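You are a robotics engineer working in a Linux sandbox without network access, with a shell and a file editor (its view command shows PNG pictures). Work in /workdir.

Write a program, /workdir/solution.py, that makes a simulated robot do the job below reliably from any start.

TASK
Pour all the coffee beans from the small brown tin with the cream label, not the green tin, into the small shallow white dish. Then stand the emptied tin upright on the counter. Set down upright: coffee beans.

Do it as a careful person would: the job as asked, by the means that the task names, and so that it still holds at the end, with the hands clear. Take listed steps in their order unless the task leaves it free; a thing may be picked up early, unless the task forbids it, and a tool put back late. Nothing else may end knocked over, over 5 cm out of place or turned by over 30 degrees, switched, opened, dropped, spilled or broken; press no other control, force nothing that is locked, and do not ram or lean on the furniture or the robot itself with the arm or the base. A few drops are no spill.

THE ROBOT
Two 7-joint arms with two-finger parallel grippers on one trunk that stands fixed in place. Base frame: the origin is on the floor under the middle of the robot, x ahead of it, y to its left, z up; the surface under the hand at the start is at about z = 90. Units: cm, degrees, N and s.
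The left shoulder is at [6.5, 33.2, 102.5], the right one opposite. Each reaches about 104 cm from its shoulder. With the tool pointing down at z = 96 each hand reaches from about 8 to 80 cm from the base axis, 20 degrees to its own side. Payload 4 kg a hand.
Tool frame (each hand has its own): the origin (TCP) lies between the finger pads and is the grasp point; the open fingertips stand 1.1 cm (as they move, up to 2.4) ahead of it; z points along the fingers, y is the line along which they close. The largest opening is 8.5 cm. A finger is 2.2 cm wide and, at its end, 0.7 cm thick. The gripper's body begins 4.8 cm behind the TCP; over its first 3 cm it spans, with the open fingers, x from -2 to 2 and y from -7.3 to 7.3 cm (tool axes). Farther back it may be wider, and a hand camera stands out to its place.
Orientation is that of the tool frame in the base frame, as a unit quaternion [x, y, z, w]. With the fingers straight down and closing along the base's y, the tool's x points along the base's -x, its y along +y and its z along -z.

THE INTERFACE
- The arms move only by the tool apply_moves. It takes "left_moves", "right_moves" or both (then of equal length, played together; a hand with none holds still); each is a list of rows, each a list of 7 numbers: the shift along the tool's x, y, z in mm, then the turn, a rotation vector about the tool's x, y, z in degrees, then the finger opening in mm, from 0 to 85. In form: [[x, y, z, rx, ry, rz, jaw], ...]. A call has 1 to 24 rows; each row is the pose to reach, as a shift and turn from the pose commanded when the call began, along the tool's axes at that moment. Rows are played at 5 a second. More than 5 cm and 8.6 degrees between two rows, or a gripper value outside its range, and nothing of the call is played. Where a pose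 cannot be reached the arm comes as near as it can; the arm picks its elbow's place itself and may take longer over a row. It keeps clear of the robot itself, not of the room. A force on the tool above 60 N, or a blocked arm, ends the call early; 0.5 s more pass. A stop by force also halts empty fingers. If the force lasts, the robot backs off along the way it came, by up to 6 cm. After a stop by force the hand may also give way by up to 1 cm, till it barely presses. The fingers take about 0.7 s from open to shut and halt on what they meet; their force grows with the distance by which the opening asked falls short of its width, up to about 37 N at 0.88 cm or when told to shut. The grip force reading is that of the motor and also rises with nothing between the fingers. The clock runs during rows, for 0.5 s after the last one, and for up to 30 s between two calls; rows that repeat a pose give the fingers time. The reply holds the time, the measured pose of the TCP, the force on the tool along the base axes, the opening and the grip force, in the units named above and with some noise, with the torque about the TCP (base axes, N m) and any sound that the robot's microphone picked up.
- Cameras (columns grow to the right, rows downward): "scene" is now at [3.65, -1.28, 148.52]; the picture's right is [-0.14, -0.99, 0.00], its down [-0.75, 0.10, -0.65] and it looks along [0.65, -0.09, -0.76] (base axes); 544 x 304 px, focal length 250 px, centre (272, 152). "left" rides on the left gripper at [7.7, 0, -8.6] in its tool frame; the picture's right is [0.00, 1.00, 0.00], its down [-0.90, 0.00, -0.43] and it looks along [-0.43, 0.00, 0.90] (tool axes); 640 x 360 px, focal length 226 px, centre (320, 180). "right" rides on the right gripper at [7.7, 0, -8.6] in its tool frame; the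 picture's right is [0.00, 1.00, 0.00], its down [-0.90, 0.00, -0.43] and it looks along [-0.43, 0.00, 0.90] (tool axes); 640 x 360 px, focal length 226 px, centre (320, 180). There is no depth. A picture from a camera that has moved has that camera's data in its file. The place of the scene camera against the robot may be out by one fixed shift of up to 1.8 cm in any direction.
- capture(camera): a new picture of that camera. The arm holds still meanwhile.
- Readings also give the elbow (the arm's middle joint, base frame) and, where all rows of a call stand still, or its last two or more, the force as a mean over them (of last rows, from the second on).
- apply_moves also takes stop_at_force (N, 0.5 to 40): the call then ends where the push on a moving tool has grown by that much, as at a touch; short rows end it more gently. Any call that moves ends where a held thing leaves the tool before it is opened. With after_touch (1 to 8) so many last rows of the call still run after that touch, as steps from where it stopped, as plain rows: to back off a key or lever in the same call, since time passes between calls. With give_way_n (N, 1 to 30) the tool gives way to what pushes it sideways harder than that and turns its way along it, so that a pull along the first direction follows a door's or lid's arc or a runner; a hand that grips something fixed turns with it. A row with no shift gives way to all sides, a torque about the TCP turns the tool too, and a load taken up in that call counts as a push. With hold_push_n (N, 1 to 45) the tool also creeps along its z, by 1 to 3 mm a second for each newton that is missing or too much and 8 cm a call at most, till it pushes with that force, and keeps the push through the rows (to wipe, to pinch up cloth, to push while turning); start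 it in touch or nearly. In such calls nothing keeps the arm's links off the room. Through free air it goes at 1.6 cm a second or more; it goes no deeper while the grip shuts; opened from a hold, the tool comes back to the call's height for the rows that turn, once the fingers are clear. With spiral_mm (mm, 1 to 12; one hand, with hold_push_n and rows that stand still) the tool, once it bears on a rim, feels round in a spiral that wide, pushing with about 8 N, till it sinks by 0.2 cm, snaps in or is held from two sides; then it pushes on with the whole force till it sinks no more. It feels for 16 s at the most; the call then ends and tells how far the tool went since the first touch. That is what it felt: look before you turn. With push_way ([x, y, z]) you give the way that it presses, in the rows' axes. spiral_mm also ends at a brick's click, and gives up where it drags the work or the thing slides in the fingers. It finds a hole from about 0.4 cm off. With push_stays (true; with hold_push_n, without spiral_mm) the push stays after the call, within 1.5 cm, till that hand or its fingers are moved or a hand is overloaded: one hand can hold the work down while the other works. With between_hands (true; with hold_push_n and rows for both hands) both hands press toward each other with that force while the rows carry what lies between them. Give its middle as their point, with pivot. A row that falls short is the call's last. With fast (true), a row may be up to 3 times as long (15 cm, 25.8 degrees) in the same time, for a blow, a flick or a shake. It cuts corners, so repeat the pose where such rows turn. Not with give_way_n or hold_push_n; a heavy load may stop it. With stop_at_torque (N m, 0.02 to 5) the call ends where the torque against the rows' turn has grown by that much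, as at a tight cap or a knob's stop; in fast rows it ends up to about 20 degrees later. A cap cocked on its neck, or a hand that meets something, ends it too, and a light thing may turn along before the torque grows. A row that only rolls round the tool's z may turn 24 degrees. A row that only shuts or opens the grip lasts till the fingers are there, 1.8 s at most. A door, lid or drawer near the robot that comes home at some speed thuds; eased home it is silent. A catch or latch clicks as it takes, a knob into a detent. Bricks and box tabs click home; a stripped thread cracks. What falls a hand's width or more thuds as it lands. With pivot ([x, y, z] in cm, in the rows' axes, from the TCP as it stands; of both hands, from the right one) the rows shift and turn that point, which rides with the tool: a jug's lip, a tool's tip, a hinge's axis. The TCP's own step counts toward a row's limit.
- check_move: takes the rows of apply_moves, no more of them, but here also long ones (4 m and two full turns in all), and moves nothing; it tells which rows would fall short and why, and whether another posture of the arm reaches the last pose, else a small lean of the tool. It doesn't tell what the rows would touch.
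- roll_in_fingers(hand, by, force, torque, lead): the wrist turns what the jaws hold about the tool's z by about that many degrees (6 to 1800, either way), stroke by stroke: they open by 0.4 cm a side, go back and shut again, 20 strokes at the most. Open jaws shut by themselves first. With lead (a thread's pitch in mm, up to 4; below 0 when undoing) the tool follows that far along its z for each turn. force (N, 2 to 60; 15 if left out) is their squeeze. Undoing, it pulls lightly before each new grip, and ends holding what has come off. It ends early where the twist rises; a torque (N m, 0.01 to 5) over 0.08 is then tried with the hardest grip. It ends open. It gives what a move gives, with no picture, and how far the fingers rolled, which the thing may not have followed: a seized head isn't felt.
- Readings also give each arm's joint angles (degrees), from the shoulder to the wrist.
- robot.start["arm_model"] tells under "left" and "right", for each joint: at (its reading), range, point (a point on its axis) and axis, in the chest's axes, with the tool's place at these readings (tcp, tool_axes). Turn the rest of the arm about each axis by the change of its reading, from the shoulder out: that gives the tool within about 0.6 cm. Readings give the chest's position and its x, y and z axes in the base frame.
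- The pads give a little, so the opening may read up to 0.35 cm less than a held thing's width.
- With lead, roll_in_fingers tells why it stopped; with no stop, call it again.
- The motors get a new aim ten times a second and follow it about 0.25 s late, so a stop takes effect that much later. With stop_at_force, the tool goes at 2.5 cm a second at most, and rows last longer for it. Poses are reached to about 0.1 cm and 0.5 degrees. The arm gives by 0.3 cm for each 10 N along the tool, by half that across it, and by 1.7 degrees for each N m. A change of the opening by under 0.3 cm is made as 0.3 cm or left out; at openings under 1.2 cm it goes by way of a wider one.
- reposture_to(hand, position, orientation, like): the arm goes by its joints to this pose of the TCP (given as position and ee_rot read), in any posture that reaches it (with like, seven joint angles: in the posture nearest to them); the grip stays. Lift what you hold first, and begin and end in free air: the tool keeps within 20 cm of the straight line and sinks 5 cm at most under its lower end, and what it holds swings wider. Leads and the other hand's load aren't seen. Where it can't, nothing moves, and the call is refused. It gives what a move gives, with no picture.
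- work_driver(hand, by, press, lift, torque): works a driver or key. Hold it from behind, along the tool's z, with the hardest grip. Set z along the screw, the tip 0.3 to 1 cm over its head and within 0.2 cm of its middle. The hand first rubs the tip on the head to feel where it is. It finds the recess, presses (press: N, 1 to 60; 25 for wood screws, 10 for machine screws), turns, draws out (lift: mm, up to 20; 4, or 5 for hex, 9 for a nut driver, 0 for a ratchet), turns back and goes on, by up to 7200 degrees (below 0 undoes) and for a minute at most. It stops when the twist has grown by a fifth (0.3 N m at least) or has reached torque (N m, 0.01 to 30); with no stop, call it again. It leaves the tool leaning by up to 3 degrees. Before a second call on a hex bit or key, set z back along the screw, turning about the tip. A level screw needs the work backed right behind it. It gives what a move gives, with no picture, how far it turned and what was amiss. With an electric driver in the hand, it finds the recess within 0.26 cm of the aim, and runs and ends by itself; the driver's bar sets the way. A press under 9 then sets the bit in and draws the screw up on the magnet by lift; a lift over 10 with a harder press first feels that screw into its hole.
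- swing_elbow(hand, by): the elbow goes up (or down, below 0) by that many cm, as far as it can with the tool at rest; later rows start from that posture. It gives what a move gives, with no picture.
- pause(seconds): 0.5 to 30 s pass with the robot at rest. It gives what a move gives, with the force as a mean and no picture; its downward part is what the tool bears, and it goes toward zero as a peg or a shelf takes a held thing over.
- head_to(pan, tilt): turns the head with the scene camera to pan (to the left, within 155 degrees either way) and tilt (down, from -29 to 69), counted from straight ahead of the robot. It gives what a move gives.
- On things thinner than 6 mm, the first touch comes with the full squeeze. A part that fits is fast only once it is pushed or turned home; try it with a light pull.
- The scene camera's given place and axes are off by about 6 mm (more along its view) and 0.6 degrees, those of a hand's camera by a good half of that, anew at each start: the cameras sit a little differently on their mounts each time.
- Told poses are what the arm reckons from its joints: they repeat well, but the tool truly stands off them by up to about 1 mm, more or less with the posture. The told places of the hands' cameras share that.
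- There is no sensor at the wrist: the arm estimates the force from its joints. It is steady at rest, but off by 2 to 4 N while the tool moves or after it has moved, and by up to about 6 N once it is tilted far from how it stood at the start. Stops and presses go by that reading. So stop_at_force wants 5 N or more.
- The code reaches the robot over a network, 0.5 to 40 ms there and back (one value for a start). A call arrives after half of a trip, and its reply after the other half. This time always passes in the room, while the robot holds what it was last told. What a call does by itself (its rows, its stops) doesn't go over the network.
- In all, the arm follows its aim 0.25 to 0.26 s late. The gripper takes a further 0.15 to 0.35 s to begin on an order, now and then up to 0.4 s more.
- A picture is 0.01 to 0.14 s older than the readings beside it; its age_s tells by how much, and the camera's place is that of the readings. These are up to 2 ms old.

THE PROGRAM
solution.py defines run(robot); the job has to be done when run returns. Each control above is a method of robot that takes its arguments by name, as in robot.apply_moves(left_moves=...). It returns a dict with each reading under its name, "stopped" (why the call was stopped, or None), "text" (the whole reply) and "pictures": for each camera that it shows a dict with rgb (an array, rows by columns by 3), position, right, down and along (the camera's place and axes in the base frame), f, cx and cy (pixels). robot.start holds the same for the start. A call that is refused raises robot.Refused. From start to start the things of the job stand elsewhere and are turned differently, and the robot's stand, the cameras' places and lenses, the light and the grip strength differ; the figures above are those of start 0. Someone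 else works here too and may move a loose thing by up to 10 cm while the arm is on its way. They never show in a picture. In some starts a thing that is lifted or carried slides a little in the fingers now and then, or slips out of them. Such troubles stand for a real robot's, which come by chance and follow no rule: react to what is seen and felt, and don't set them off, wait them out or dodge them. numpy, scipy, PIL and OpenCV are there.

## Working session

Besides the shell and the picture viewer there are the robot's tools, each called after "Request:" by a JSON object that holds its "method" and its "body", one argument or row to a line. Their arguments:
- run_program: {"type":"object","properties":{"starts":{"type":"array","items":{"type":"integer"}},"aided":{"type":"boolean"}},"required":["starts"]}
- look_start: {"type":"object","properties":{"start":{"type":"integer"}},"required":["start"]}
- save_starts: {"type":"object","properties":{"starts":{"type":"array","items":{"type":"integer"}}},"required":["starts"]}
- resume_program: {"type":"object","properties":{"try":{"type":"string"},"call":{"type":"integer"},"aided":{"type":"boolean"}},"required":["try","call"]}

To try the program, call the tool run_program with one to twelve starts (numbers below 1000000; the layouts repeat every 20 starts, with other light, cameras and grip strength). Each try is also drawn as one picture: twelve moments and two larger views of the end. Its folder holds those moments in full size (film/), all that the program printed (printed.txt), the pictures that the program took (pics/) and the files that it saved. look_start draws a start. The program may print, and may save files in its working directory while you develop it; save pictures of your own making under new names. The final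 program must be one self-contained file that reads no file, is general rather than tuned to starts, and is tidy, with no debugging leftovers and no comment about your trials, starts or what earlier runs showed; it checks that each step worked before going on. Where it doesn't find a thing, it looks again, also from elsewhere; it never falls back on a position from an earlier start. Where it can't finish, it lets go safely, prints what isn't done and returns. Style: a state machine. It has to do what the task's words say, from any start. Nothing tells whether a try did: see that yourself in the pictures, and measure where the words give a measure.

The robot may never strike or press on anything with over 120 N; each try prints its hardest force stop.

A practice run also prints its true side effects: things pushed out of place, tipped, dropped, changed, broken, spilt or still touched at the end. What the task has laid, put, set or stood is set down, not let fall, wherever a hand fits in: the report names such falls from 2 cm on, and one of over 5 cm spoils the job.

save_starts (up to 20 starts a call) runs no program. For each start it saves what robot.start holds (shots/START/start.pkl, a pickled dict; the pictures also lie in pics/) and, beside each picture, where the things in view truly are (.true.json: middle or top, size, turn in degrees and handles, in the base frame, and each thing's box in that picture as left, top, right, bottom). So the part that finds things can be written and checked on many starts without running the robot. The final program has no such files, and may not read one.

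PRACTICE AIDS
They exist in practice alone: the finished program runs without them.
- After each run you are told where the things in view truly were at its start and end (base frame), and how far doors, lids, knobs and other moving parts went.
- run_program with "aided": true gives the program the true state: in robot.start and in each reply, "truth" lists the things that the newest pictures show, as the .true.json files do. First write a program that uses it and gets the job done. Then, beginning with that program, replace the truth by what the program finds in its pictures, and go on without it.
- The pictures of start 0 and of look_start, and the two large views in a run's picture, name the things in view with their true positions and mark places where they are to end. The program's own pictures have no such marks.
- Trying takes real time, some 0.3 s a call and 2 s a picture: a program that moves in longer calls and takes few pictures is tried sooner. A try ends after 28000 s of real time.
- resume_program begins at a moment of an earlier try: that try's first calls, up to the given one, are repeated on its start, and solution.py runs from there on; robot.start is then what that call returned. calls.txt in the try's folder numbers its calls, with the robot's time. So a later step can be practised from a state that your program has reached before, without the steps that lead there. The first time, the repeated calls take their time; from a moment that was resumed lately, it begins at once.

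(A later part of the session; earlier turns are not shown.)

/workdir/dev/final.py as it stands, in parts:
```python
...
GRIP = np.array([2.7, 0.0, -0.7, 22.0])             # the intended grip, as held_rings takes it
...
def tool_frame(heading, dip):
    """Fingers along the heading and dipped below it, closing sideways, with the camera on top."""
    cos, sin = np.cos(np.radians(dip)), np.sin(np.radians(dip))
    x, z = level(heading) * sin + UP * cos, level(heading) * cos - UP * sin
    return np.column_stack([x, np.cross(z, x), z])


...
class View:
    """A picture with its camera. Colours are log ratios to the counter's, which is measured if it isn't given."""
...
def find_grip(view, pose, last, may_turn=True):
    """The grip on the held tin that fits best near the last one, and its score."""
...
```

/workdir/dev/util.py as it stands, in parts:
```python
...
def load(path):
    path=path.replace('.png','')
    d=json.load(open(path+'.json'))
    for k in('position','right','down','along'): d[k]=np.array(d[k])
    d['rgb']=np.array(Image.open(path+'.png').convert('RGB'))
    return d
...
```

View /tmp/d_a.png

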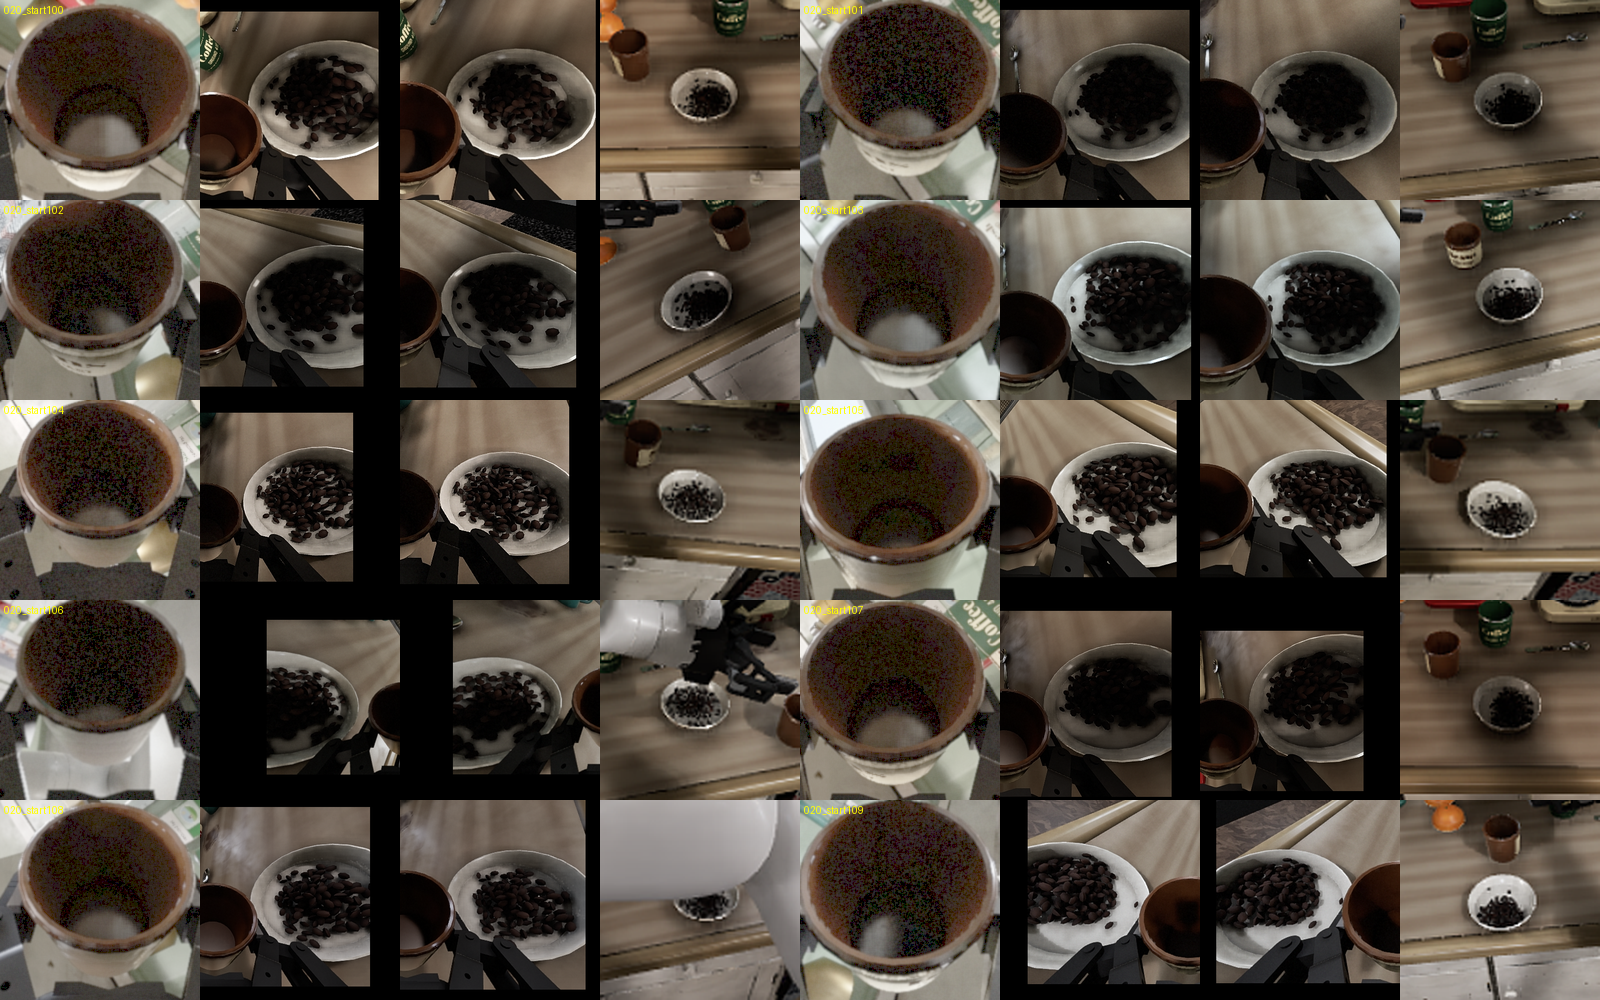

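View /tmp/d_b.png

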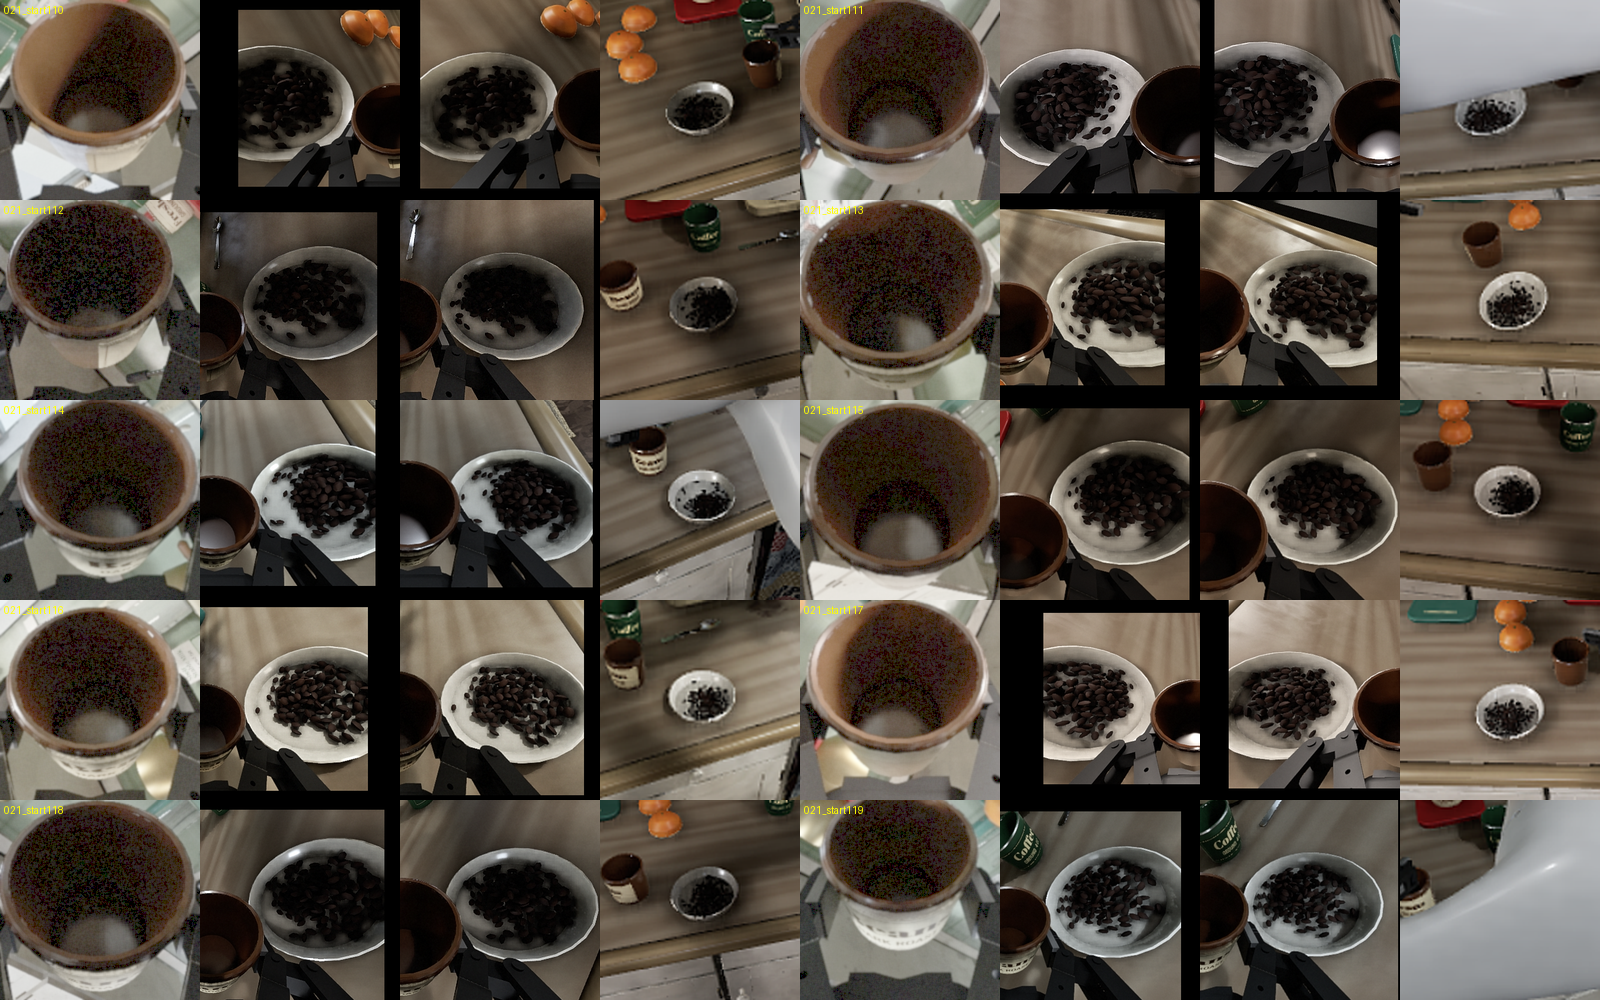

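```bash
cd /workdir/dev && cat > slides.py <<'E'
"""Offline: how far the tin slid in the fingers in each run, from the hand pictures."""
import sys, glob, json, os
import numpy as np
from PIL import Image
import final as S
from multiprocessing import Pool
S.View._unhidden=lambda self,r: np.ones(self.rgb.shape[:2],np.float32)
A=np.array([[0,1,0],[-0.9,0,-0.43],[-0.43,0,0.9]],float); A/=np.linalg.norm(A,axis=1,keepdims=True)
def one(run):
    hands=[f for f in sorted(glob.glob(run+'/pics/*.json')) if 'scene' not in f and 'true' not in f]
    cams=[json.load(open(f)) for f in hands]
    k=int(np.argmax([c['down'][2] for c in cams])); side=hands[k].split('_')[-1][:-5]
    wood=None; last=S.GRIP.copy(); out=[]; holds=0; held=False
    for f,c in zip(hands,cams):
        if side not in os.path.basename(f) or os.path.basename(f).startswith('000'): continue
        c['rgb']=np.asarray(Image.open(f[:-5]+'.png').convert('RGB'))
        v=S.View(c,None,wood); wood=v.wood
        R=v.axes@A; pose=(v.position-R@np.array([7.7,0,-8.6]),R)
        g,s=S.find_grip(v,pose,last)
        if s>0.6 and v.position[2]<112:
            if not held: holds+=1; out.append([])
            held=True; last=g; out[-1].append(g)
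        elif v.position[2]>=112: held=False; last=S.GRIP.copy()
    txt=[]
    for o in out:
        o=np.array(o); d=(np.median(o[-3:],0)-np.median(o[:2],0))
        a,_,u=S.tool_frame(0,22)@d[:3]
        txt.append(f'n={len(o)} ahead {a:+.1f} up {u:+.1f} turn {d[3]:+.0f} |{np.hypot(a,u):.1f}|')
    return os.path.basename(run),side,txt
if __name__=='__main__':
    with Pool(4) as p:
        for r in p.map(one,sys.argv[1:]): print(*r)
E
time python3 slides.py ../runs/020_start1* ../runs/021_start1*
```

```text
020_start100 left ['n=18 ahead -0.0 up +0.1 turn +1 |0.1|']
020_start101 left ['n=18 ahead +0.0 up +0.1 turn +1 |0.1|']
020_start102 left ['n=21 ahead +0.1 up -0.0 turn -2 |0.1|']
020_start103 left ['n=18 ahead +0.3 up +0.3 turn +2 |0.4|']
020_start104 left ['n=22 ahead -0.0 up +0.0 turn +1 |0.0|']
020_start105 left ['n=20 ahead +0.3 up -0.6 turn -5 |0.7|']
020_start106 left ['n=19 ahead +0.2 up +0.2 turn -0 |0.2|']
020_start107 left ['n=20 ahead +0.0 up +0.1 turn +0 |0.1|']
020_start108 right ['n=19 ahead -0.0 up +0.2 turn +2 |0.2|']
020_start109 right ['n=22 ahead +0.0 up -0.0 turn -2 |0.0|']
021_start110 right ['n=20 ahead +0.1 up +0.3 turn +0 |0.3|']
021_start111 left ['n=18 ahead +0.2 up -0.6 turn +4 |0.6|']
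021_start112 left ['n=18 ahead -0.0 up -0.1 turn +1 |0.1|']
021_start113 left ['n=23 ahead -0.0 up -0.0 turn -1 |0.0|']
021_start114 right ['n=20 ahead +0.0 up +0.1 turn +3 |0.1|']
021_start115 left ['n=18 ahead -0.0 up -0.1 turn +1 |0.1|']
021_start116 left ['n=20 ahead +0.3 up +0.1 turn +1 |0.3|']
021_start117 right ['n=21 ahead +0.3 up +0.7 turn -2 |0.8|']
021_start118 left ['n=18 ahead +0.1 up -0.1 turn +2 |0.1|']
021_start119 right ['n=19 ahead +0.0 up +0.2 turn +5 |0.2|']
real	2m39.604s
user	4m14.567s
sys	0m25.483s
```

Request:
{"method": "run_program", "body": {
  "starts": [481207,93348,750069,26610,604411,318892,877153,142774,569035,905516,237937,661298]
}}

```text
start 481207: the program ran to its end; ended at 113 s after 67 calls; force stops 0; side effects: none; picture: runs/022_start481207/film.png
truly, at the start (base frame, cm): coffee bean cup middle [58.8, 27.5, 93.5], turned 136.0 degrees; butter dish middle [51.3, -5.4, 91.2], turned 130.0 degrees; main counter top [72.5, 50.0, 90.0], turned 180.0 degrees; ground coffee tin middle [70.0, -4.0, 94.0], turned -90.0 degrees; teaspoon middle [67.0, -17.0, 90.4], turned -176.0 degrees
truly, at the end (base frame, cm): coffee bean cup middle [61.0, 6.7, 93.5], turned 127.0 degrees; butter dish middle [51.3, -5.4, 91.2], turned 130.0 degrees; main counter top [72.5, 50.0, 90.0], turned 180.0 degrees; orange half middle [69.5, 21.5, 91.7], turned 180.0 degrees; ground coffee tin middle [70.0, -4.0, 94.0], turned -90.0 degrees; orange half middle [77.6, 23.8, 91.7], turned 180.0 degrees; orange half middle [85.5, 20.5, 91.7], turned 180.0 degrees; grounds cup middle [88.5, 5.0, 94.6], turned -90.0 degrees; coffee mill crank middle [89.0, -1.5, 111.1], turned to 0.0 degrees (shut 0.0, open 360.0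); coffee mill middle [90.0, 5.0, 105.2], turned -90.0 degrees; teaspoon middle [67.0, -17.0, 90.4], turned -176.0 degrees; citrus press middle [85.5, 39.0, 100.2], turned -90.0 degrees; tea drawer middle [65.3, -8.9, 74.5], slid to 0.0 (shut 0.0, open 42.1); coffee mug middle [68.1, -51.2, 94.8], turned -140.0 degrees; coffee filter basket middle [82.8, -23.0, 112.7], turned -90.0 degrees; coffee carafe middle [80.6, -23.0, 100.0], turned 180.0 degrees
truly, parts that move: waffle iron switch turns from -8 (shut) to 8 (open) degrees: -8 at the start, -8 to -8 on the way, -8 at the end; junk drawer slides from 0 (shut) to 421 (open) mm: 0 at the start, 0 to 0 on the way, 0 at the end; waffle iron lid turns from 0 (shut) to 100 (open) degrees: -0 at the start, -0 to -0 on the way, -0 at the end; citrus press lever turns from 0 (shut) to 100 (open) degrees: 100 at the start, 100 to 100 on the way, 100 at the end; tea drawer slides from 0 (shut) to 421 (open) mm: 0 at the start, 0 to 0 on the way, 0 at the end; coffee mill crank turns from 0 (shut) to 360 (open) degrees: 0 at the start, 0 to 0 on the way, 0 at the end; coffee maker switch turns from -8 (shut) to 8 (open) degrees: -8 at the start, -8 to -8 on the way, -8 at the end
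Done: the beans are in the dish and the empty tin stands on the counter.

start 93348: the program ran to its end; ended at 113 s after 61 calls; force stops 0; side effects: none; picture: runs/022_start93348/film.png
truly, at the start (base frame, cm): coffee bean cup middle [71.8, 1.0, 93.5], turned -18.0 degrees; butter dish middle [47.2, -18.0, 91.2], turned -84.0 degrees; main counter top [72.5, 45.0, 90.0], turned 180.0 degrees; ground coffee tin middle [70.0, -9.0, 94.0], turned -90.0 degrees; orange half middle [69.5, 16.5, 91.7], turned 180.0 degrees; orange half middle [77.6, 18.8, 91.7], turned 180.0 degrees
truly, at the end (base frame, cm): coffee bean cup middle [56.8, -8.8, 93.5], turned -43.0 degrees; butter dish middle [47.2, -18.0, 91.2], turned -84.0 degrees; ground coffee tin middle [70.0, -9.0, 94.0], turned -90.0 degrees; teaspoon middle [67.0, -22.0, 90.4], turned -176.0 degrees; orange half middle [69.5, 16.5, 91.7], turned 180.0 degrees; tea drawer middle [65.3, -13.9, 74.5], slid to 0.0 (shut 0.0, open 42.1); coffee mill crank middle [89.0, -6.5, 111.1], turned to 0.0 degrees (shut 0.0, open 360.0); orange half middle [77.6, 18.8, 91.7], turned 180.0 degrees; grounds cup middle [88.5, 0.0, 94.6], turned -90.0 degrees; coffee filter basket middle [82.8, -28.0, 112.7], turned -90.0 degrees; coffee carafe middle [80.6, -28.0, 100.0], turned 180.0 degrees; coffee mill middle [90.0, 0.0, 105.2], turned -90.0 degrees; orange half middle [85.5, 15.5, 91.7], turned 180.0 degrees
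truly, parts that move: coffee mill crank turns from 0 (shut) to 360 (open) degrees: 0 at the start, 0 to 0 on the way, 0 at the end; tea drawer slides from 0 (shut) to 421 (open) mm: 0 at the start, 0 to 0 on the way, 0 at the end; coffee maker shower arm turns from 0 (shut) to 80 (open) degrees: 0 at the start, 0 to 0 on the way, 0 at the end; coffee maker switch turns from -8 (shut) to 8 (open) degrees: -8 at the start, -8 to -8 on the way, -8 at the end
Done: the beans are in the dish and the empty tin stands on the counter.

start 750069: the program ran to its end; ended at 120 s after 67 calls; force stops 0; side effects: none; picture: runs/022_start750069/film.png
truly, at the start (base frame, cm): coffee bean cup middle [65.2, -3.6, 93.5], turned -45.0 degrees; butter dish middle [44.9, 1.0, 91.2], turned 59.0 degrees; main counter top [72.5, 40.0, 90.0], turned 180.0 degrees; ground coffee tin middle [70.0, -14.0, 94.0], turned -90.0 degrees; orange half middle [69.5, 11.5, 91.7], turned 180.0 degrees; teaspoon middle [67.0, -27.0, 90.4], turned -176.0 degrees
truly, at the end (base frame, cm): coffee bean cup middle [59.5, 0.2, 93.5], turned 44.0 degrees; butter dish middle [44.9, 1.0, 91.2], turned 59.0 degrees; main counter top [72.5, 40.0, 90.0], turned 180.0 degrees; ground coffee tin middle [70.0, -14.0, 94.0], turned -90.0 degrees; orange half middle [69.5, 11.5, 91.7], turned 180.0 degrees; teaspoon middle [67.0, -27.0, 90.4], turned -176.0 degrees; coffee mill crank middle [89.0, -11.5, 111.1], turned to 0.0 degrees (shut 0.0, open 360.0); orange half middle [77.6, 13.8, 91.7], turned 180.0 degrees; grounds cup middle [88.5, -5.0, 94.6], turned -90.0 degrees; coffee mill middle [90.0, -5.0, 105.2], turned -90.0 degrees; coffee filter basket middle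 [82.8, -33.0, 112.7], turned -90.0 degrees; tea drawer middle [65.3, -18.9, 74.5], slid to 0.0 (shut 0.0, open 42.1); coffee carafe middle [80.6, -33.0, 100.0], turned 180.0 degrees; orange half middle [85.5, 10.5, 91.7], turned 180.0 degrees; lid middle [99.0, -20.0, 110.1], turned -90.0 degrees; shelf stable milk carton middle [99.0, -20.0, 100.1], turned -90.0 degrees
truly, parts that move: coffee mill crank turns from 0 (shut) to 360 (open) degrees: 0 at the start, 0 to 0 on the way, 0 at the end; tea drawer slides from 0 (shut) to 421 (open) mm: 0 at the start, 0 to 0 on the way, 0 at the end
Done: the beans are in the dish and the empty tin stands on the counter.

start 26610: the program ran to its end; ended at 126 s after 69 calls; force stops 0; side effects: none; picture: runs/022_start26610/film.png
truly, at the start (base frame, cm): coffee bean cup middle [73.7, 1.4, 93.5], turned -42.0 degrees; butter dish middle [58.5, 5.8, 91.2], turned 133.0 degrees; main counter top [77.5, 45.0, 90.0], turned 180.0 degrees
truly, at the end (base frame, cm): coffee bean cup middle [63.2, -7.8, 93.5], turned 25.0 degrees; butter dish middle [58.7, 6.0, 91.2], turned 129.0 degrees; main counter top [77.5, 45.0, 90.0], turned 180.0 degrees; ground coffee tin middle [75.0, -9.0, 94.0], turned -90.0 degrees; teaspoon middle [72.0, -22.0, 90.4], turned -176.0 degrees; coffee filter basket middle [87.8, -28.0, 112.7], turned -90.0 degrees; coffee carafe middle [85.6, -28.0, 100.0], turned 180.0 degrees; tea drawer middle [70.3, -13.9, 74.5], slid to 0.0 (shut 0.0, open 42.1); coffee mill crank middle [94.0, -6.5, 111.1], turned to 0.0 degrees (shut 0.0, open 360.0); orange half middle [74.5, 16.5, 91.7], turned 180.0 degrees; coffee maker shower arm middle [91.1, -30.9,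 120.3], turned to 0.0 degrees (shut 0.0, open 80.0); grounds cup middle [93.5, 0.0, 94.6], turned -90.0 degrees; coffee mill middle [95.0, 0.0, 105.2], turned -90.0 degrees; coffee maker middle [89.0, -35.0, 104.5], turned -90.0 degrees; orange half middle [82.6, 18.8, 91.7], turned 180.0 degrees; coffee maker tank middle [89.0, -44.2, 102.2], turned -90.0 degrees
truly, parts that move: coffee mill crank turns from 0 (shut) to 360 (open) degrees: 0 at the start, 0 to 0 on the way, 0 at the end; tea drawer slides from 0 (shut) to 421 (open) mm: 0 at the start, 0 to 0 on the way, 0 at the end; coffee maker shower arm turns from 0 (shut) to 80 (open) degrees: 0 at the start, 0 to 0 on the way, 0 at the end
Done: the beans are in the dish and the empty tin stands on the counter.

start 604411: the program ran to its end; ended at 105 s after 56 calls; force stops 0; side effects: none; picture: runs/022_start604411/film.png
truly, at the start (base frame, cm): coffee bean cup middle [67.6, 9.8, 93.5], turned 106.0 degrees; butter dish middle [51.1, 23.3, 91.2], turned 46.0 degrees; main counter top [72.5, 50.0, 90.0], turned 180.0 degrees; ground coffee tin middle [70.0, -4.0, 94.0], turned -90.0 degrees; teaspoon middle [67.0, -17.0, 90.4], turned -176.0 degrees; coffee filter basket middle [82.8, -23.0, 112.7], turned -90.0 degrees; coffee mill crank middle [89.0, -1.5, 111.1], turned to 0.0 degrees (shut 0.0, open 360.0); orange half middle [69.5, 21.5, 91.7], turned 180.0 degrees; coffee carafe middle [80.6, -23.0, 100.0], turned 180.0 degrees
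truly, at the end (base frame, cm): coffee bean cup middle [59.7, 12.0, 93.5], turned 112.0 degrees; butter dish middle [51.1, 23.3, 91.2], turned 46.0 degrees; main counter top [72.5, 50.0, 90.0], turned 180.0 degrees; ground coffee tin middle [70.0, -4.0, 94.0], turned -90.0 degrees; orange half middle [69.5, 21.5, 91.7], turned 180.0 degrees; orange half middle [77.6, 23.8, 91.7], turned 180.0 degrees; teaspoon middle [67.0, -17.0, 90.4], turned -176.0 degrees; coffee mill crank middle [89.0, -1.5, 111.1], turned to 0.0 degrees (shut 0.0, open 360.0); grounds cup middle [88.5, 5.0, 94.6], turned -90.0 degrees; coffee mill middle [90.0, 5.0, 105.2], turned -90.0 degrees; orange half middle [85.5, 20.5, 91.7], turned 180.0 degrees; tea drawer middle [65.3, -8.9, 74.5], slid to 0.0 (shut 0.0, open 42.1); coffee filter basket middle [82.8, -23.0, 112.7], turned -90.0 degrees; coffee carafe middle [80.6, -23.0, 100.0], turned 180.0 degrees; coffee mug middle [68.1, -51.2, 94.8], turned -140.0 degrees
truly, parts that move: coffee mill crank turns from 0 (shut) to 360 (open) degrees: 0 at the start, 0 to 0 on the way, 0 at the end; tea drawer slides from 0 (shut) to 421 (open) mm: 0 at the start, 0 to 0 on the way, 0 at the end; coffee maker shower arm turns from 0 (shut) to 80 (open) degrees: 0 at the start, 0 to 0 on the way, 0 at the end; junk drawer slides from 0 (shut) to 421 (open) mm: 0 at the start, 0 to 0 on the way, 0 at the end
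Done: the beans are in the dish and the empty tin stands on the counter.

start 318892: the program ran to its end; ended at 110 s after 62 calls; force stops 0; side effects: none; picture: runs/022_start318892/film.png
truly, at the start (base frame, cm): coffee bean cup middle [58.4, 23.1, 93.5], turned -70.0 degrees; butter dish middle [52.5, -1.4, 91.2], turned 115.0 degrees; main counter top [72.5, 50.0, 90.0], turned 180.0 degrees; teaspoon middle [67.0, -17.0, 90.4], turned -176.0 degrees; ground coffee tin middle [70.0, -4.0, 94.0], turned -90.0 degrees
truly, at the end (base frame, cm): coffee bean cup middle [61.1, 9.8, 93.5], turned -48.0 degrees; butter dish middle [52.5, -1.4, 91.2], turned 115.0 degrees; orange half middle [69.5, 21.5, 91.7], turned 180.0 degrees; ground coffee tin middle [70.0, -4.0, 94.0], turned -90.0 degrees; orange half middle [77.6, 23.8, 91.7], turned 180.0 degrees; orange half middle [85.5, 20.5, 91.7], turned 180.0 degrees; grounds cup middle [88.5, 5.0, 94.6], turned -90.0 degrees; coffee mill crank middle [89.0, -1.5, 111.1], turned to 0.0 degrees (shut 0.0, open 360.0); coffee mill middle [90.0, 5.0, 105.2], turned -90.0 degrees; teaspoon middle [67.0, -17.0, 90.4], turned -176.0 degrees; juice glass middle [85.0, 39.0, 95.4], turned 180.0 degrees; citrus press middle [85.5, 39.0, 100.2], turned -90.0 degrees; tea drawer middle [65.3, -8.9, 74.5], slid to 0.0 (shut 0.0, open 42.1); coffee mug middle [68.1, -51.2, 94.8], turned -140.0 degrees
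truly, parts that move: junk drawer slides from 0 (shut) to 421 (open) mm: 0 at the start, 0 to 0 on the way, 0 at the end; tea drawer slides from 0 (shut) to 421 (open) mm: 0 at the start, 0 to 0 on the way, 0 at the end; coffee mill crank turns from 0 (shut) to 360 (open) degrees: 0 at the start, 0 to 0 on the way, 0 at the end
Done: the beans are in the dish and the empty tin stands on the counter.

start 877153: the program ran to its end; ended at 115 s after 69 calls; force stops 0; side effects: none; picture: runs/022_start877153/film.png
truly, at the start (base frame, cm): coffee bean cup middle [63.1, 11.9, 93.5], turned -102.0 degrees; butter dish middle [41.8, 18.8, 91.2], turned 118.0 degrees; main counter top [67.5, 50.0, 90.0], turned 180.0 degrees; ground coffee tin middle [65.0, -4.0, 94.0], turned -90.0 degrees; teaspoon middle [62.0, -17.0, 90.4], turned -176.0 degrees; orange half middle [64.5, 21.5, 91.7], turned 180.0 degrees; coffee filter basket middle [77.8, -23.0, 112.7], turned -90.0 degrees; coffee carafe middle [75.6, -23.0, 100.0], turned 180.0 degrees; coffee mill middle [85.0, 5.0, 105.2], turned -90.0 degrees; orange half middle [72.6, 23.8, 91.7], turned 180.0 degrees; grounds cup middle [83.5, 5.0, 94.6], turned -90.0 degrees
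truly, at the end (base frame, cm): coffee bean cup middle [53.5, 29.8, 93.5], turned 133.0 degrees; butter dish middle [41.8, 18.8, 91.2], turned 118.0 degrees; main counter top [67.5, 50.0, 90.0], turned 180.0 degrees; orange half middle [64.5, 21.5, 91.7], turned 180.0 degrees; orange half middle [72.6, 23.8, 91.7], turned 180.0 degrees; juice glass middle [80.0, 39.0, 95.4], turned 180.0 degrees; citrus press middle [80.5, 39.0, 100.2], turned -90.0 degrees; orange half middle [80.5, 20.5, 91.7], turned 180.0 degrees; waffle iron lid middle [78.7, 64.0, 98.9], turned to -0.0 degrees (shut 0.0, open 100.0); junk drawer middle [59.8, 55.0, 74.3], slid to 0.0 (shut 0.0, open 42.1); coffee mug middle [63.1, -51.2, 94.8], turned -140.0 degrees; citrus press lever middle [90.2, 39.0, 122.5], turned to 100.0 degrees (shut 0.0, open 100.0); waffle iron middle [78.9, 64.0, 94.3], turned -90.0 degrees
truly, parts that move: coffee maker switch turns from -8 (shut) to 8 (open) degrees: -8 at the start, -8 to -8 on the way, -8 at the end; tea drawer slides from 0 (shut) to 421 (open) mm: 0 at the start, 0 to 0 on the way, 0 at the end; coffee mill crank turns from 0 (shut) to 360 (open) degrees: 0 at the start, 0 to 0 on the way, 0 at the end; junk drawer slides from 0 (shut) to 421 (open) mm: 0 at the start, 0 to 0 on the way, 0 at the end; waffle iron lid turns from 0 (shut) to 100 (open) degrees: -0 at the start, -0 to -0 on the way, -0 at the end; citrus press lever turns from 0 (shut) to 100 (open) degrees: 100 at the start, 100 to 100 on the way, 100 at the end
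Done: the beans are in the dish and the empty tin stands on the counter.

start 142774: the program ran to its end; ended at 118 s after 63 calls; force stops 0; side effects: none; picture: runs/022_start142774/film.png
truly, at the start (base frame, cm): coffee bean cup middle [70.0, 0.7, 93.5], turned -84.0 degrees; butter dish middle [45.1, -24.6, 91.2], turned 102.0 degrees; main counter top [72.5, 45.0, 90.0], turned 180.0 degrees; waffle iron switch middle [72.0, 61.5, 92.8], turned to -8.0 degrees (shut -8.0, open 8.0); teaspoon middle [67.0, -22.0, 90.4], turned -176.0 degrees
truly, at the end (base frame, cm): coffee bean cup middle [58.9, -19.8, 93.5], turned -109.0 degrees; butter dish middle [45.1, -24.6, 91.2], turned 102.0 degrees; main counter top [72.5, 45.0, 90.0], turned 180.0 degrees; ground coffee tin middle [70.0, -9.0, 94.0], turned -90.0 degrees; teaspoon middle [67.0, -22.0, 90.4], turned -176.0 degrees; coffee filter basket middle [82.8, -28.0, 112.7], turned -90.0 degrees; coffee carafe middle [80.6, -28.0, 100.0], turned 180.0 degrees; tea drawer middle [65.3, -13.9, 74.5], slid to 0.0 (shut 0.0, open 42.1); coffee mill crank middle [89.0, -6.5, 111.1], turned to 0.0 degrees (shut 0.0, open 360.0); orange half middle [69.5, 16.5, 91.7], turned 180.0 degrees; coffee maker shower arm middle [86.1, -30.9, 120.3], turned to 0.0 degrees (shut 0.0, open 80.0); grounds cup middle [88.5, 0.0, 94.6], turned -90.0 degrees; coffee mill middle [90.0, 0.0, 105.2], turned -90.0 degrees; coffee maker middle [84.0, -35.0, 104.5], turned -90.0 degrees; coffee maker switch middle [74.2, -44.0, 92.0], turned to -8.0 degrees (shut -8.0, open 8.0); coffee maker tank middle [84.0, -44.2, 102.2], turned -90.0 degrees
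truly, parts that move: waffle iron switch turns from -8 (shut) to 8 (open) degrees: -8 at the start, -8 to -8 on the way, -8 at the end; coffee mill crank turns from 0 (shut) to 360 (open) degrees: 0 at the start, 0 to 0 on the way, 0 at the end; tea drawer slides from 0 (shut) to 421 (open) mm: 0 at the start, 0 to 0 on the way, 0 at the end; coffee maker shower arm turns from 0 (shut) to 80 (open) degrees: 0 at the start, 0 to 0 on the way, 0 at the end; coffee maker switch turns from -8 (shut) to 8 (open) degrees: -8 at the start, -8 to -8 on the way, -8 at the end
Done: the beans are in the dish and the empty tin stands on the counter.

start 569035: the program ran to its end; ended at 110 s after 63 calls; force stops 0; side effects: none; picture: runs/022_start569035/film.png
truly, at the start (base frame, cm): coffee bean cup middle [64.9, 33.4, 93.5], turned 116.0 degrees; butter dish middle [53.4, 8.2, 91.2], turned -171.0 degrees; main counter top [72.5, 50.0, 90.0], turned 180.0 degrees; ground coffee tin middle [70.0, -4.0, 94.0], turned -90.0 degrees; teaspoon middle [67.0, -17.0, 90.4], turned -176.0 degrees; orange half middle [69.5, 21.5, 91.7], turned 180.0 degrees; coffee filter basket middle [82.8, -23.0, 112.7], turned -90.0 degrees
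truly, at the end (base frame, cm): coffee bean cup middle [56.7, 22.2, 93.5], turned 90.0 degrees; butter dish middle [53.4, 8.2, 91.2], turned -171.0 degrees; orange half middle [69.5, 21.5, 91.7], turned 180.0 degrees; orange half middle [77.6, 23.8, 91.7], turned 180.0 degrees; juice glass middle [85.0, 39.0, 95.4], turned 180.0 degrees; orange half middle [85.5, 20.5, 91.7], turned 180.0 degrees; citrus press middle [85.5, 39.0, 100.2], turned -90.0 degrees; ground coffee tin middle [70.0, -4.0, 94.0], turned -90.0 degrees; coffee mug middle [68.1, -51.2, 94.8], turned -140.0 degrees; junk drawer middle [64.8, 55.0, 74.3], slid to 0.0 (shut 0.0, open 42.1); grounds cup middle [88.5, 5.0, 94.6], turned -90.0 degrees; coffee mill middle [90.0, 5.0, 105.2], turned -90.0 degrees
truly, parts that move: waffle iron switch turns from -8 (shut) to 8 (open) degrees: -8 at the start, -8 to -8 on the way, -8 at the end; citrus press lever turns from 0 (shut) to 100 (open) degrees: 100 at the start, 100 to 100 on the way, 100 at the end; waffle iron lid turns from 0 (shut) to 100 (open) degrees: -0 at the start, -0 to -0 on the way, -0 at the end; junk drawer slides from 0 (shut) to 421 (open) mm: 0 at the start, 0 to 0 on the way, 0 at the end; tea drawer slides from 0 (shut) to 421 (open) mm: 0 at the start, 0 to 0 on the way, 0 at the end; coffee mill crank turns from 0 (shut) to 360 (open) degrees: 0 at the start, 0 to 0 on the way, 0 at the end
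Done: the beans are in the dish and the empty tin stands on the counter.

start 905516: the program ran to its end; ended at 117 s after 71 calls; force stops 0; side effects: none; picture: runs/022_start905516/film.png
truly, at the start (base frame, cm): coffee bean cup middle [53.3, 14.3, 93.5], turned -136.0 degrees; butter dish middle [48.1, -17.8, 91.2], turned -29.0 degrees; main counter top [72.5, 45.0, 90.0], turned 180.0 degrees; teaspoon middle [67.0, -22.0, 90.4], turned -176.0 degrees; orange half middle [69.5, 16.5, 91.7], turned 180.0 degrees; ground coffee tin middle [70.0, -9.0, 94.0], turned -90.0 degrees
truly, at the end (base frame, cm): coffee bean cup middle [57.2, -5.0, 93.5], turned -146.0 degrees; butter dish middle [48.1, -17.8, 91.2], turned -29.0 degrees; main counter top [72.5, 45.0, 90.0], turned 180.0 degrees; ground coffee tin middle [70.0, -9.0, 94.0], turned -90.0 degrees; orange half middle [69.5, 16.5, 91.7], turned 180.0 degrees; teaspoon middle [67.0, -22.0, 90.4], turned -176.0 degrees; coffee mill crank middle [89.0, -6.5, 111.1], turned to 0.0 degrees (shut 0.0, open 360.0); grounds cup middle [88.5, 0.0, 94.6], turned -90.0 degrees; coffee mill middle [90.0, 0.0, 105.2], turned -90.0 degrees; orange half middle [85.5, 15.5, 91.7], turned 180.0 degrees; tea drawer middle [65.3, -13.9, 74.5], slid to 0.0 (shut 0.0, open 42.1); coffee filter basket middle [82.8, -28.0, 112.7], turned -90.0 degrees; coffee carafe middle [80.6, -28.0, 100.0], turned 180.0 degrees; coffee mug middle [68.1, -56.2, 94.8], turned -140.0 degrees
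truly, parts that move: junk drawer slides from 0 (shut) to 421 (open) mm: 0 at the start, 0 to 0 on the way, 0 at the end; tea drawer slides from 0 (shut) to 421 (open) mm: 0 at the start, 0 to 0 on the way, 0 at the end; coffee mill crank turns from 0 (shut) to 360 (open) degrees: 0 at the start, 0 to 0 on the way, 0 at the end; coffee maker switch turns from -8 (shut) to 8 (open) degrees: -8 at the start, -8 to -8 on the way, -8 at the end; coffee maker shower arm turns from 0 (shut) to 80 (open) degrees: 0 at the start, 0 to 0 on the way, 0 at the end
Done: the beans are in the dish and the empty tin stands on the counter.

start 237937: the program ran to its end; ended at 167 s after 102 calls; force stops 0; side effects: none; picture: runs/022_start237937/film.png
truly, at the start (base frame, cm): coffee bean cup middle [69.3, 0.9, 93.5], turned 24.0 degrees; butter dish middle [44.4, 15.1, 91.2], turned 117.0 degrees; main counter top [67.5, 45.0, 90.0], turned 180.0 degrees; ground coffee tin middle [65.0, -9.0, 94.0], turned -90.0 degrees; teaspoon middle [62.0, -22.0, 90.4], turned -176.0 degrees; orange half middle [64.5, 16.5, 91.7], turned 180.0 degrees
truly, at the end (base frame, cm): coffee bean cup middle [55.2, 4.6, 93.5], turned 104.0 degrees; butter dish middle [44.4, 15.1, 91.2], turned 117.0 degrees; main counter top [67.5, 45.0, 90.0], turned 180.0 degrees; ground coffee tin middle [65.0, -9.0, 94.0], turned -90.0 degrees; orange half middle [64.5, 16.5, 91.7], turned 180.0 degrees; teaspoon middle [62.0, -22.0, 90.4], turned -176.0 degrees; coffee mill crank middle [84.0, -6.5, 111.1], turned to 0.0 degrees (shut 0.0, open 360.0); orange half middle [72.6, 18.8, 91.7], turned 180.0 degrees; grounds cup middle [83.5, 0.0, 94.6], turned -90.0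 degrees; coffee mill middle [85.0, 0.0, 105.2], turned -90.0 degrees; tea drawer middle [60.3, -13.9, 74.5], slid to 0.0 (shut 0.0, open 42.1); coffee filter basket middle [77.8, -28.0, 112.7], turned -90.0 degrees; coffee carafe middle [75.6, -28.0, 100.0], turned 180.0 degrees; orange half middle [80.5, 15.5, 91.7], turned 180.0 degrees; coffee maker shower arm middle [81.1, -30.9, 120.3], turned to 0.0 degrees (shut 0.0, open 80.0); waffle iron switch middle [67.0, 61.5, 92.8], turned to -8.0 degrees (shut -8.0, open 8.0)
truly, parts that move: coffee maker shower arm turns from 0 (shut) to 80 (open) degrees: 0 at the start, 0 to 0 on the way, 0 at the end; coffee mill crank turns from 0 (shut) to 360 (open) degrees: 0 at the start, 0 to 0 on the way, 0 at the end; tea drawer slides from 0 (shut) to 421 (open) mm: 0 at the start, 0 to 0 on the way, 0 at the end; waffle iron switch turns from -8 (shut) to 8 (open) degrees: -8 at the start, -8 to -8 on the way, -8 at the end
Done: the beans are in the dish and the empty tin stands on the counter.

start 661298: the program ran to its end; ended at 109 s after 63 calls; force stops 0; side effects: none; picture: runs/022_start661298/film.png
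truly, at the start (base frame, cm): coffee bean cup middle [71.6, 23.2, 93.5], turned -122.0 degrees; butter dish middle [52.2, 4.3, 91.2], turned 44.0 degrees; main counter top [77.5, 40.0, 90.0], turned 180.0 degrees
truly, at the end (base frame, cm): coffee bean cup middle [57.1, 18.0, 93.5], turned -153.0 degrees; butter dish middle [52.2, 4.3, 91.2], turned 44.0 degrees; main counter top [77.5, 40.0, 90.0], turned 180.0 degrees; orange half middle [74.5, 11.5, 91.7], turned 180.0 degrees; orange half middle [82.6, 13.8, 91.7], turned 180.0 degrees; juice glass middle [90.0, 29.0, 95.4], turned 180.0 degrees; citrus press middle [90.5, 29.0, 100.2], turned -90.0 degrees; orange half middle [90.5, 10.5, 91.7], turned 180.0 degrees; junk drawer middle [69.8, 45.0, 74.3], slid to 0.0 (shut 0.0, open 42.1)
truly, parts that move: waffle iron switch turns from -8 (shut) to 8 (open) degrees: -8 at the start, -8 to -8 on the way, -8 at the end; waffle iron lid turns from 0 (shut) to 100 (open) degrees: -0 at the start, -0 to -0 on the way, -0 at the end; junk drawer slides from 0 (shut) to 421 (open) mm: 0 at the start, 0 to 0 on the way, 0 at the end; citrus press lever turns from 0 (shut) to 100 (open) degrees: 100 at the start, 100 to 100 on the way, 100 at the end; tea drawer slides from 0 (shut) to 421 (open) mm: 0 at the start, 0 to 0 on the way, 0 at the end
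Done: the beans are in the dish and the empty tin stands on the counter.
```

```bash
cd /workdir/dev && python3 dishcheck.py /tmp/d_c.png ../runs/022_start* && python3 slides.py ../runs/022_start* && python3 - <<'E'
import glob,os,json,numpy as np
from PIL import Image,ImageDraw
run='../runs/022_start26610'
fs=[f for f in sorted(glob.glob(run+'/pics/*_right.png'))][-16:]
sheet=Image.new('RGB',(4*400,4*225))
for i,f in enumerate(fs):
    sheet.paste(Image.open(f).convert('RGB').resize((400,225)),(400*(i%4),225*(i//4)))
    c=json.load(open(f[:-4]+'.json'))
    ImageDraw.Draw(sheet).text((400*(i%4)+3,225*(i//4)+3),os.path.basename(f)+str(c['position']),fill=(255,255,0))
sheet.save('/tmp/s26610.png')
E
```

```text
022_start142774 right ['n=20 ahead +0.1 up +0.2 turn +5 |0.2|']
022_start237937 right ['n=11 ahead +1.1 up +1.8 turn +0 |2.1|', 'n=18 ahead -0.0 up -0.0 turn -0 |0.0|']
022_start26610 right ['n=20 ahead +0.1 up -0.1 turn +2 |0.2|']
022_start318892 left ['n=18 ahead +0.0 up +0.3 turn +2 |0.3|']
022_start481207 left ['n=20 ahead +0.2 up +0.9 turn -2 |0.9|']
022_start569035 left ['n=18 ahead +0.0 up -0.1 turn -1 |0.1|']
022_start604411 left ['n=18 ahead +0.2 up +0.6 turn +0 |0.6|']
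022_start661298 left ['n=18 ahead -0.1 up +0.5 turn -7 |0.6|']
022_start750069 right ['n=22 ahead +0.2 up -0.0 turn +4 |0.3|']
022_start877153 left ['n=23 ahead -0.0 up -0.1 turn +0 |0.1|']
022_start905516 left ['n=20 ahead +0.2 up -0.3 turn -0 |0.3|']
022_start93348 right ['n=19 ahead +0.3 up +0.6 turn +1 |0.7|']
```

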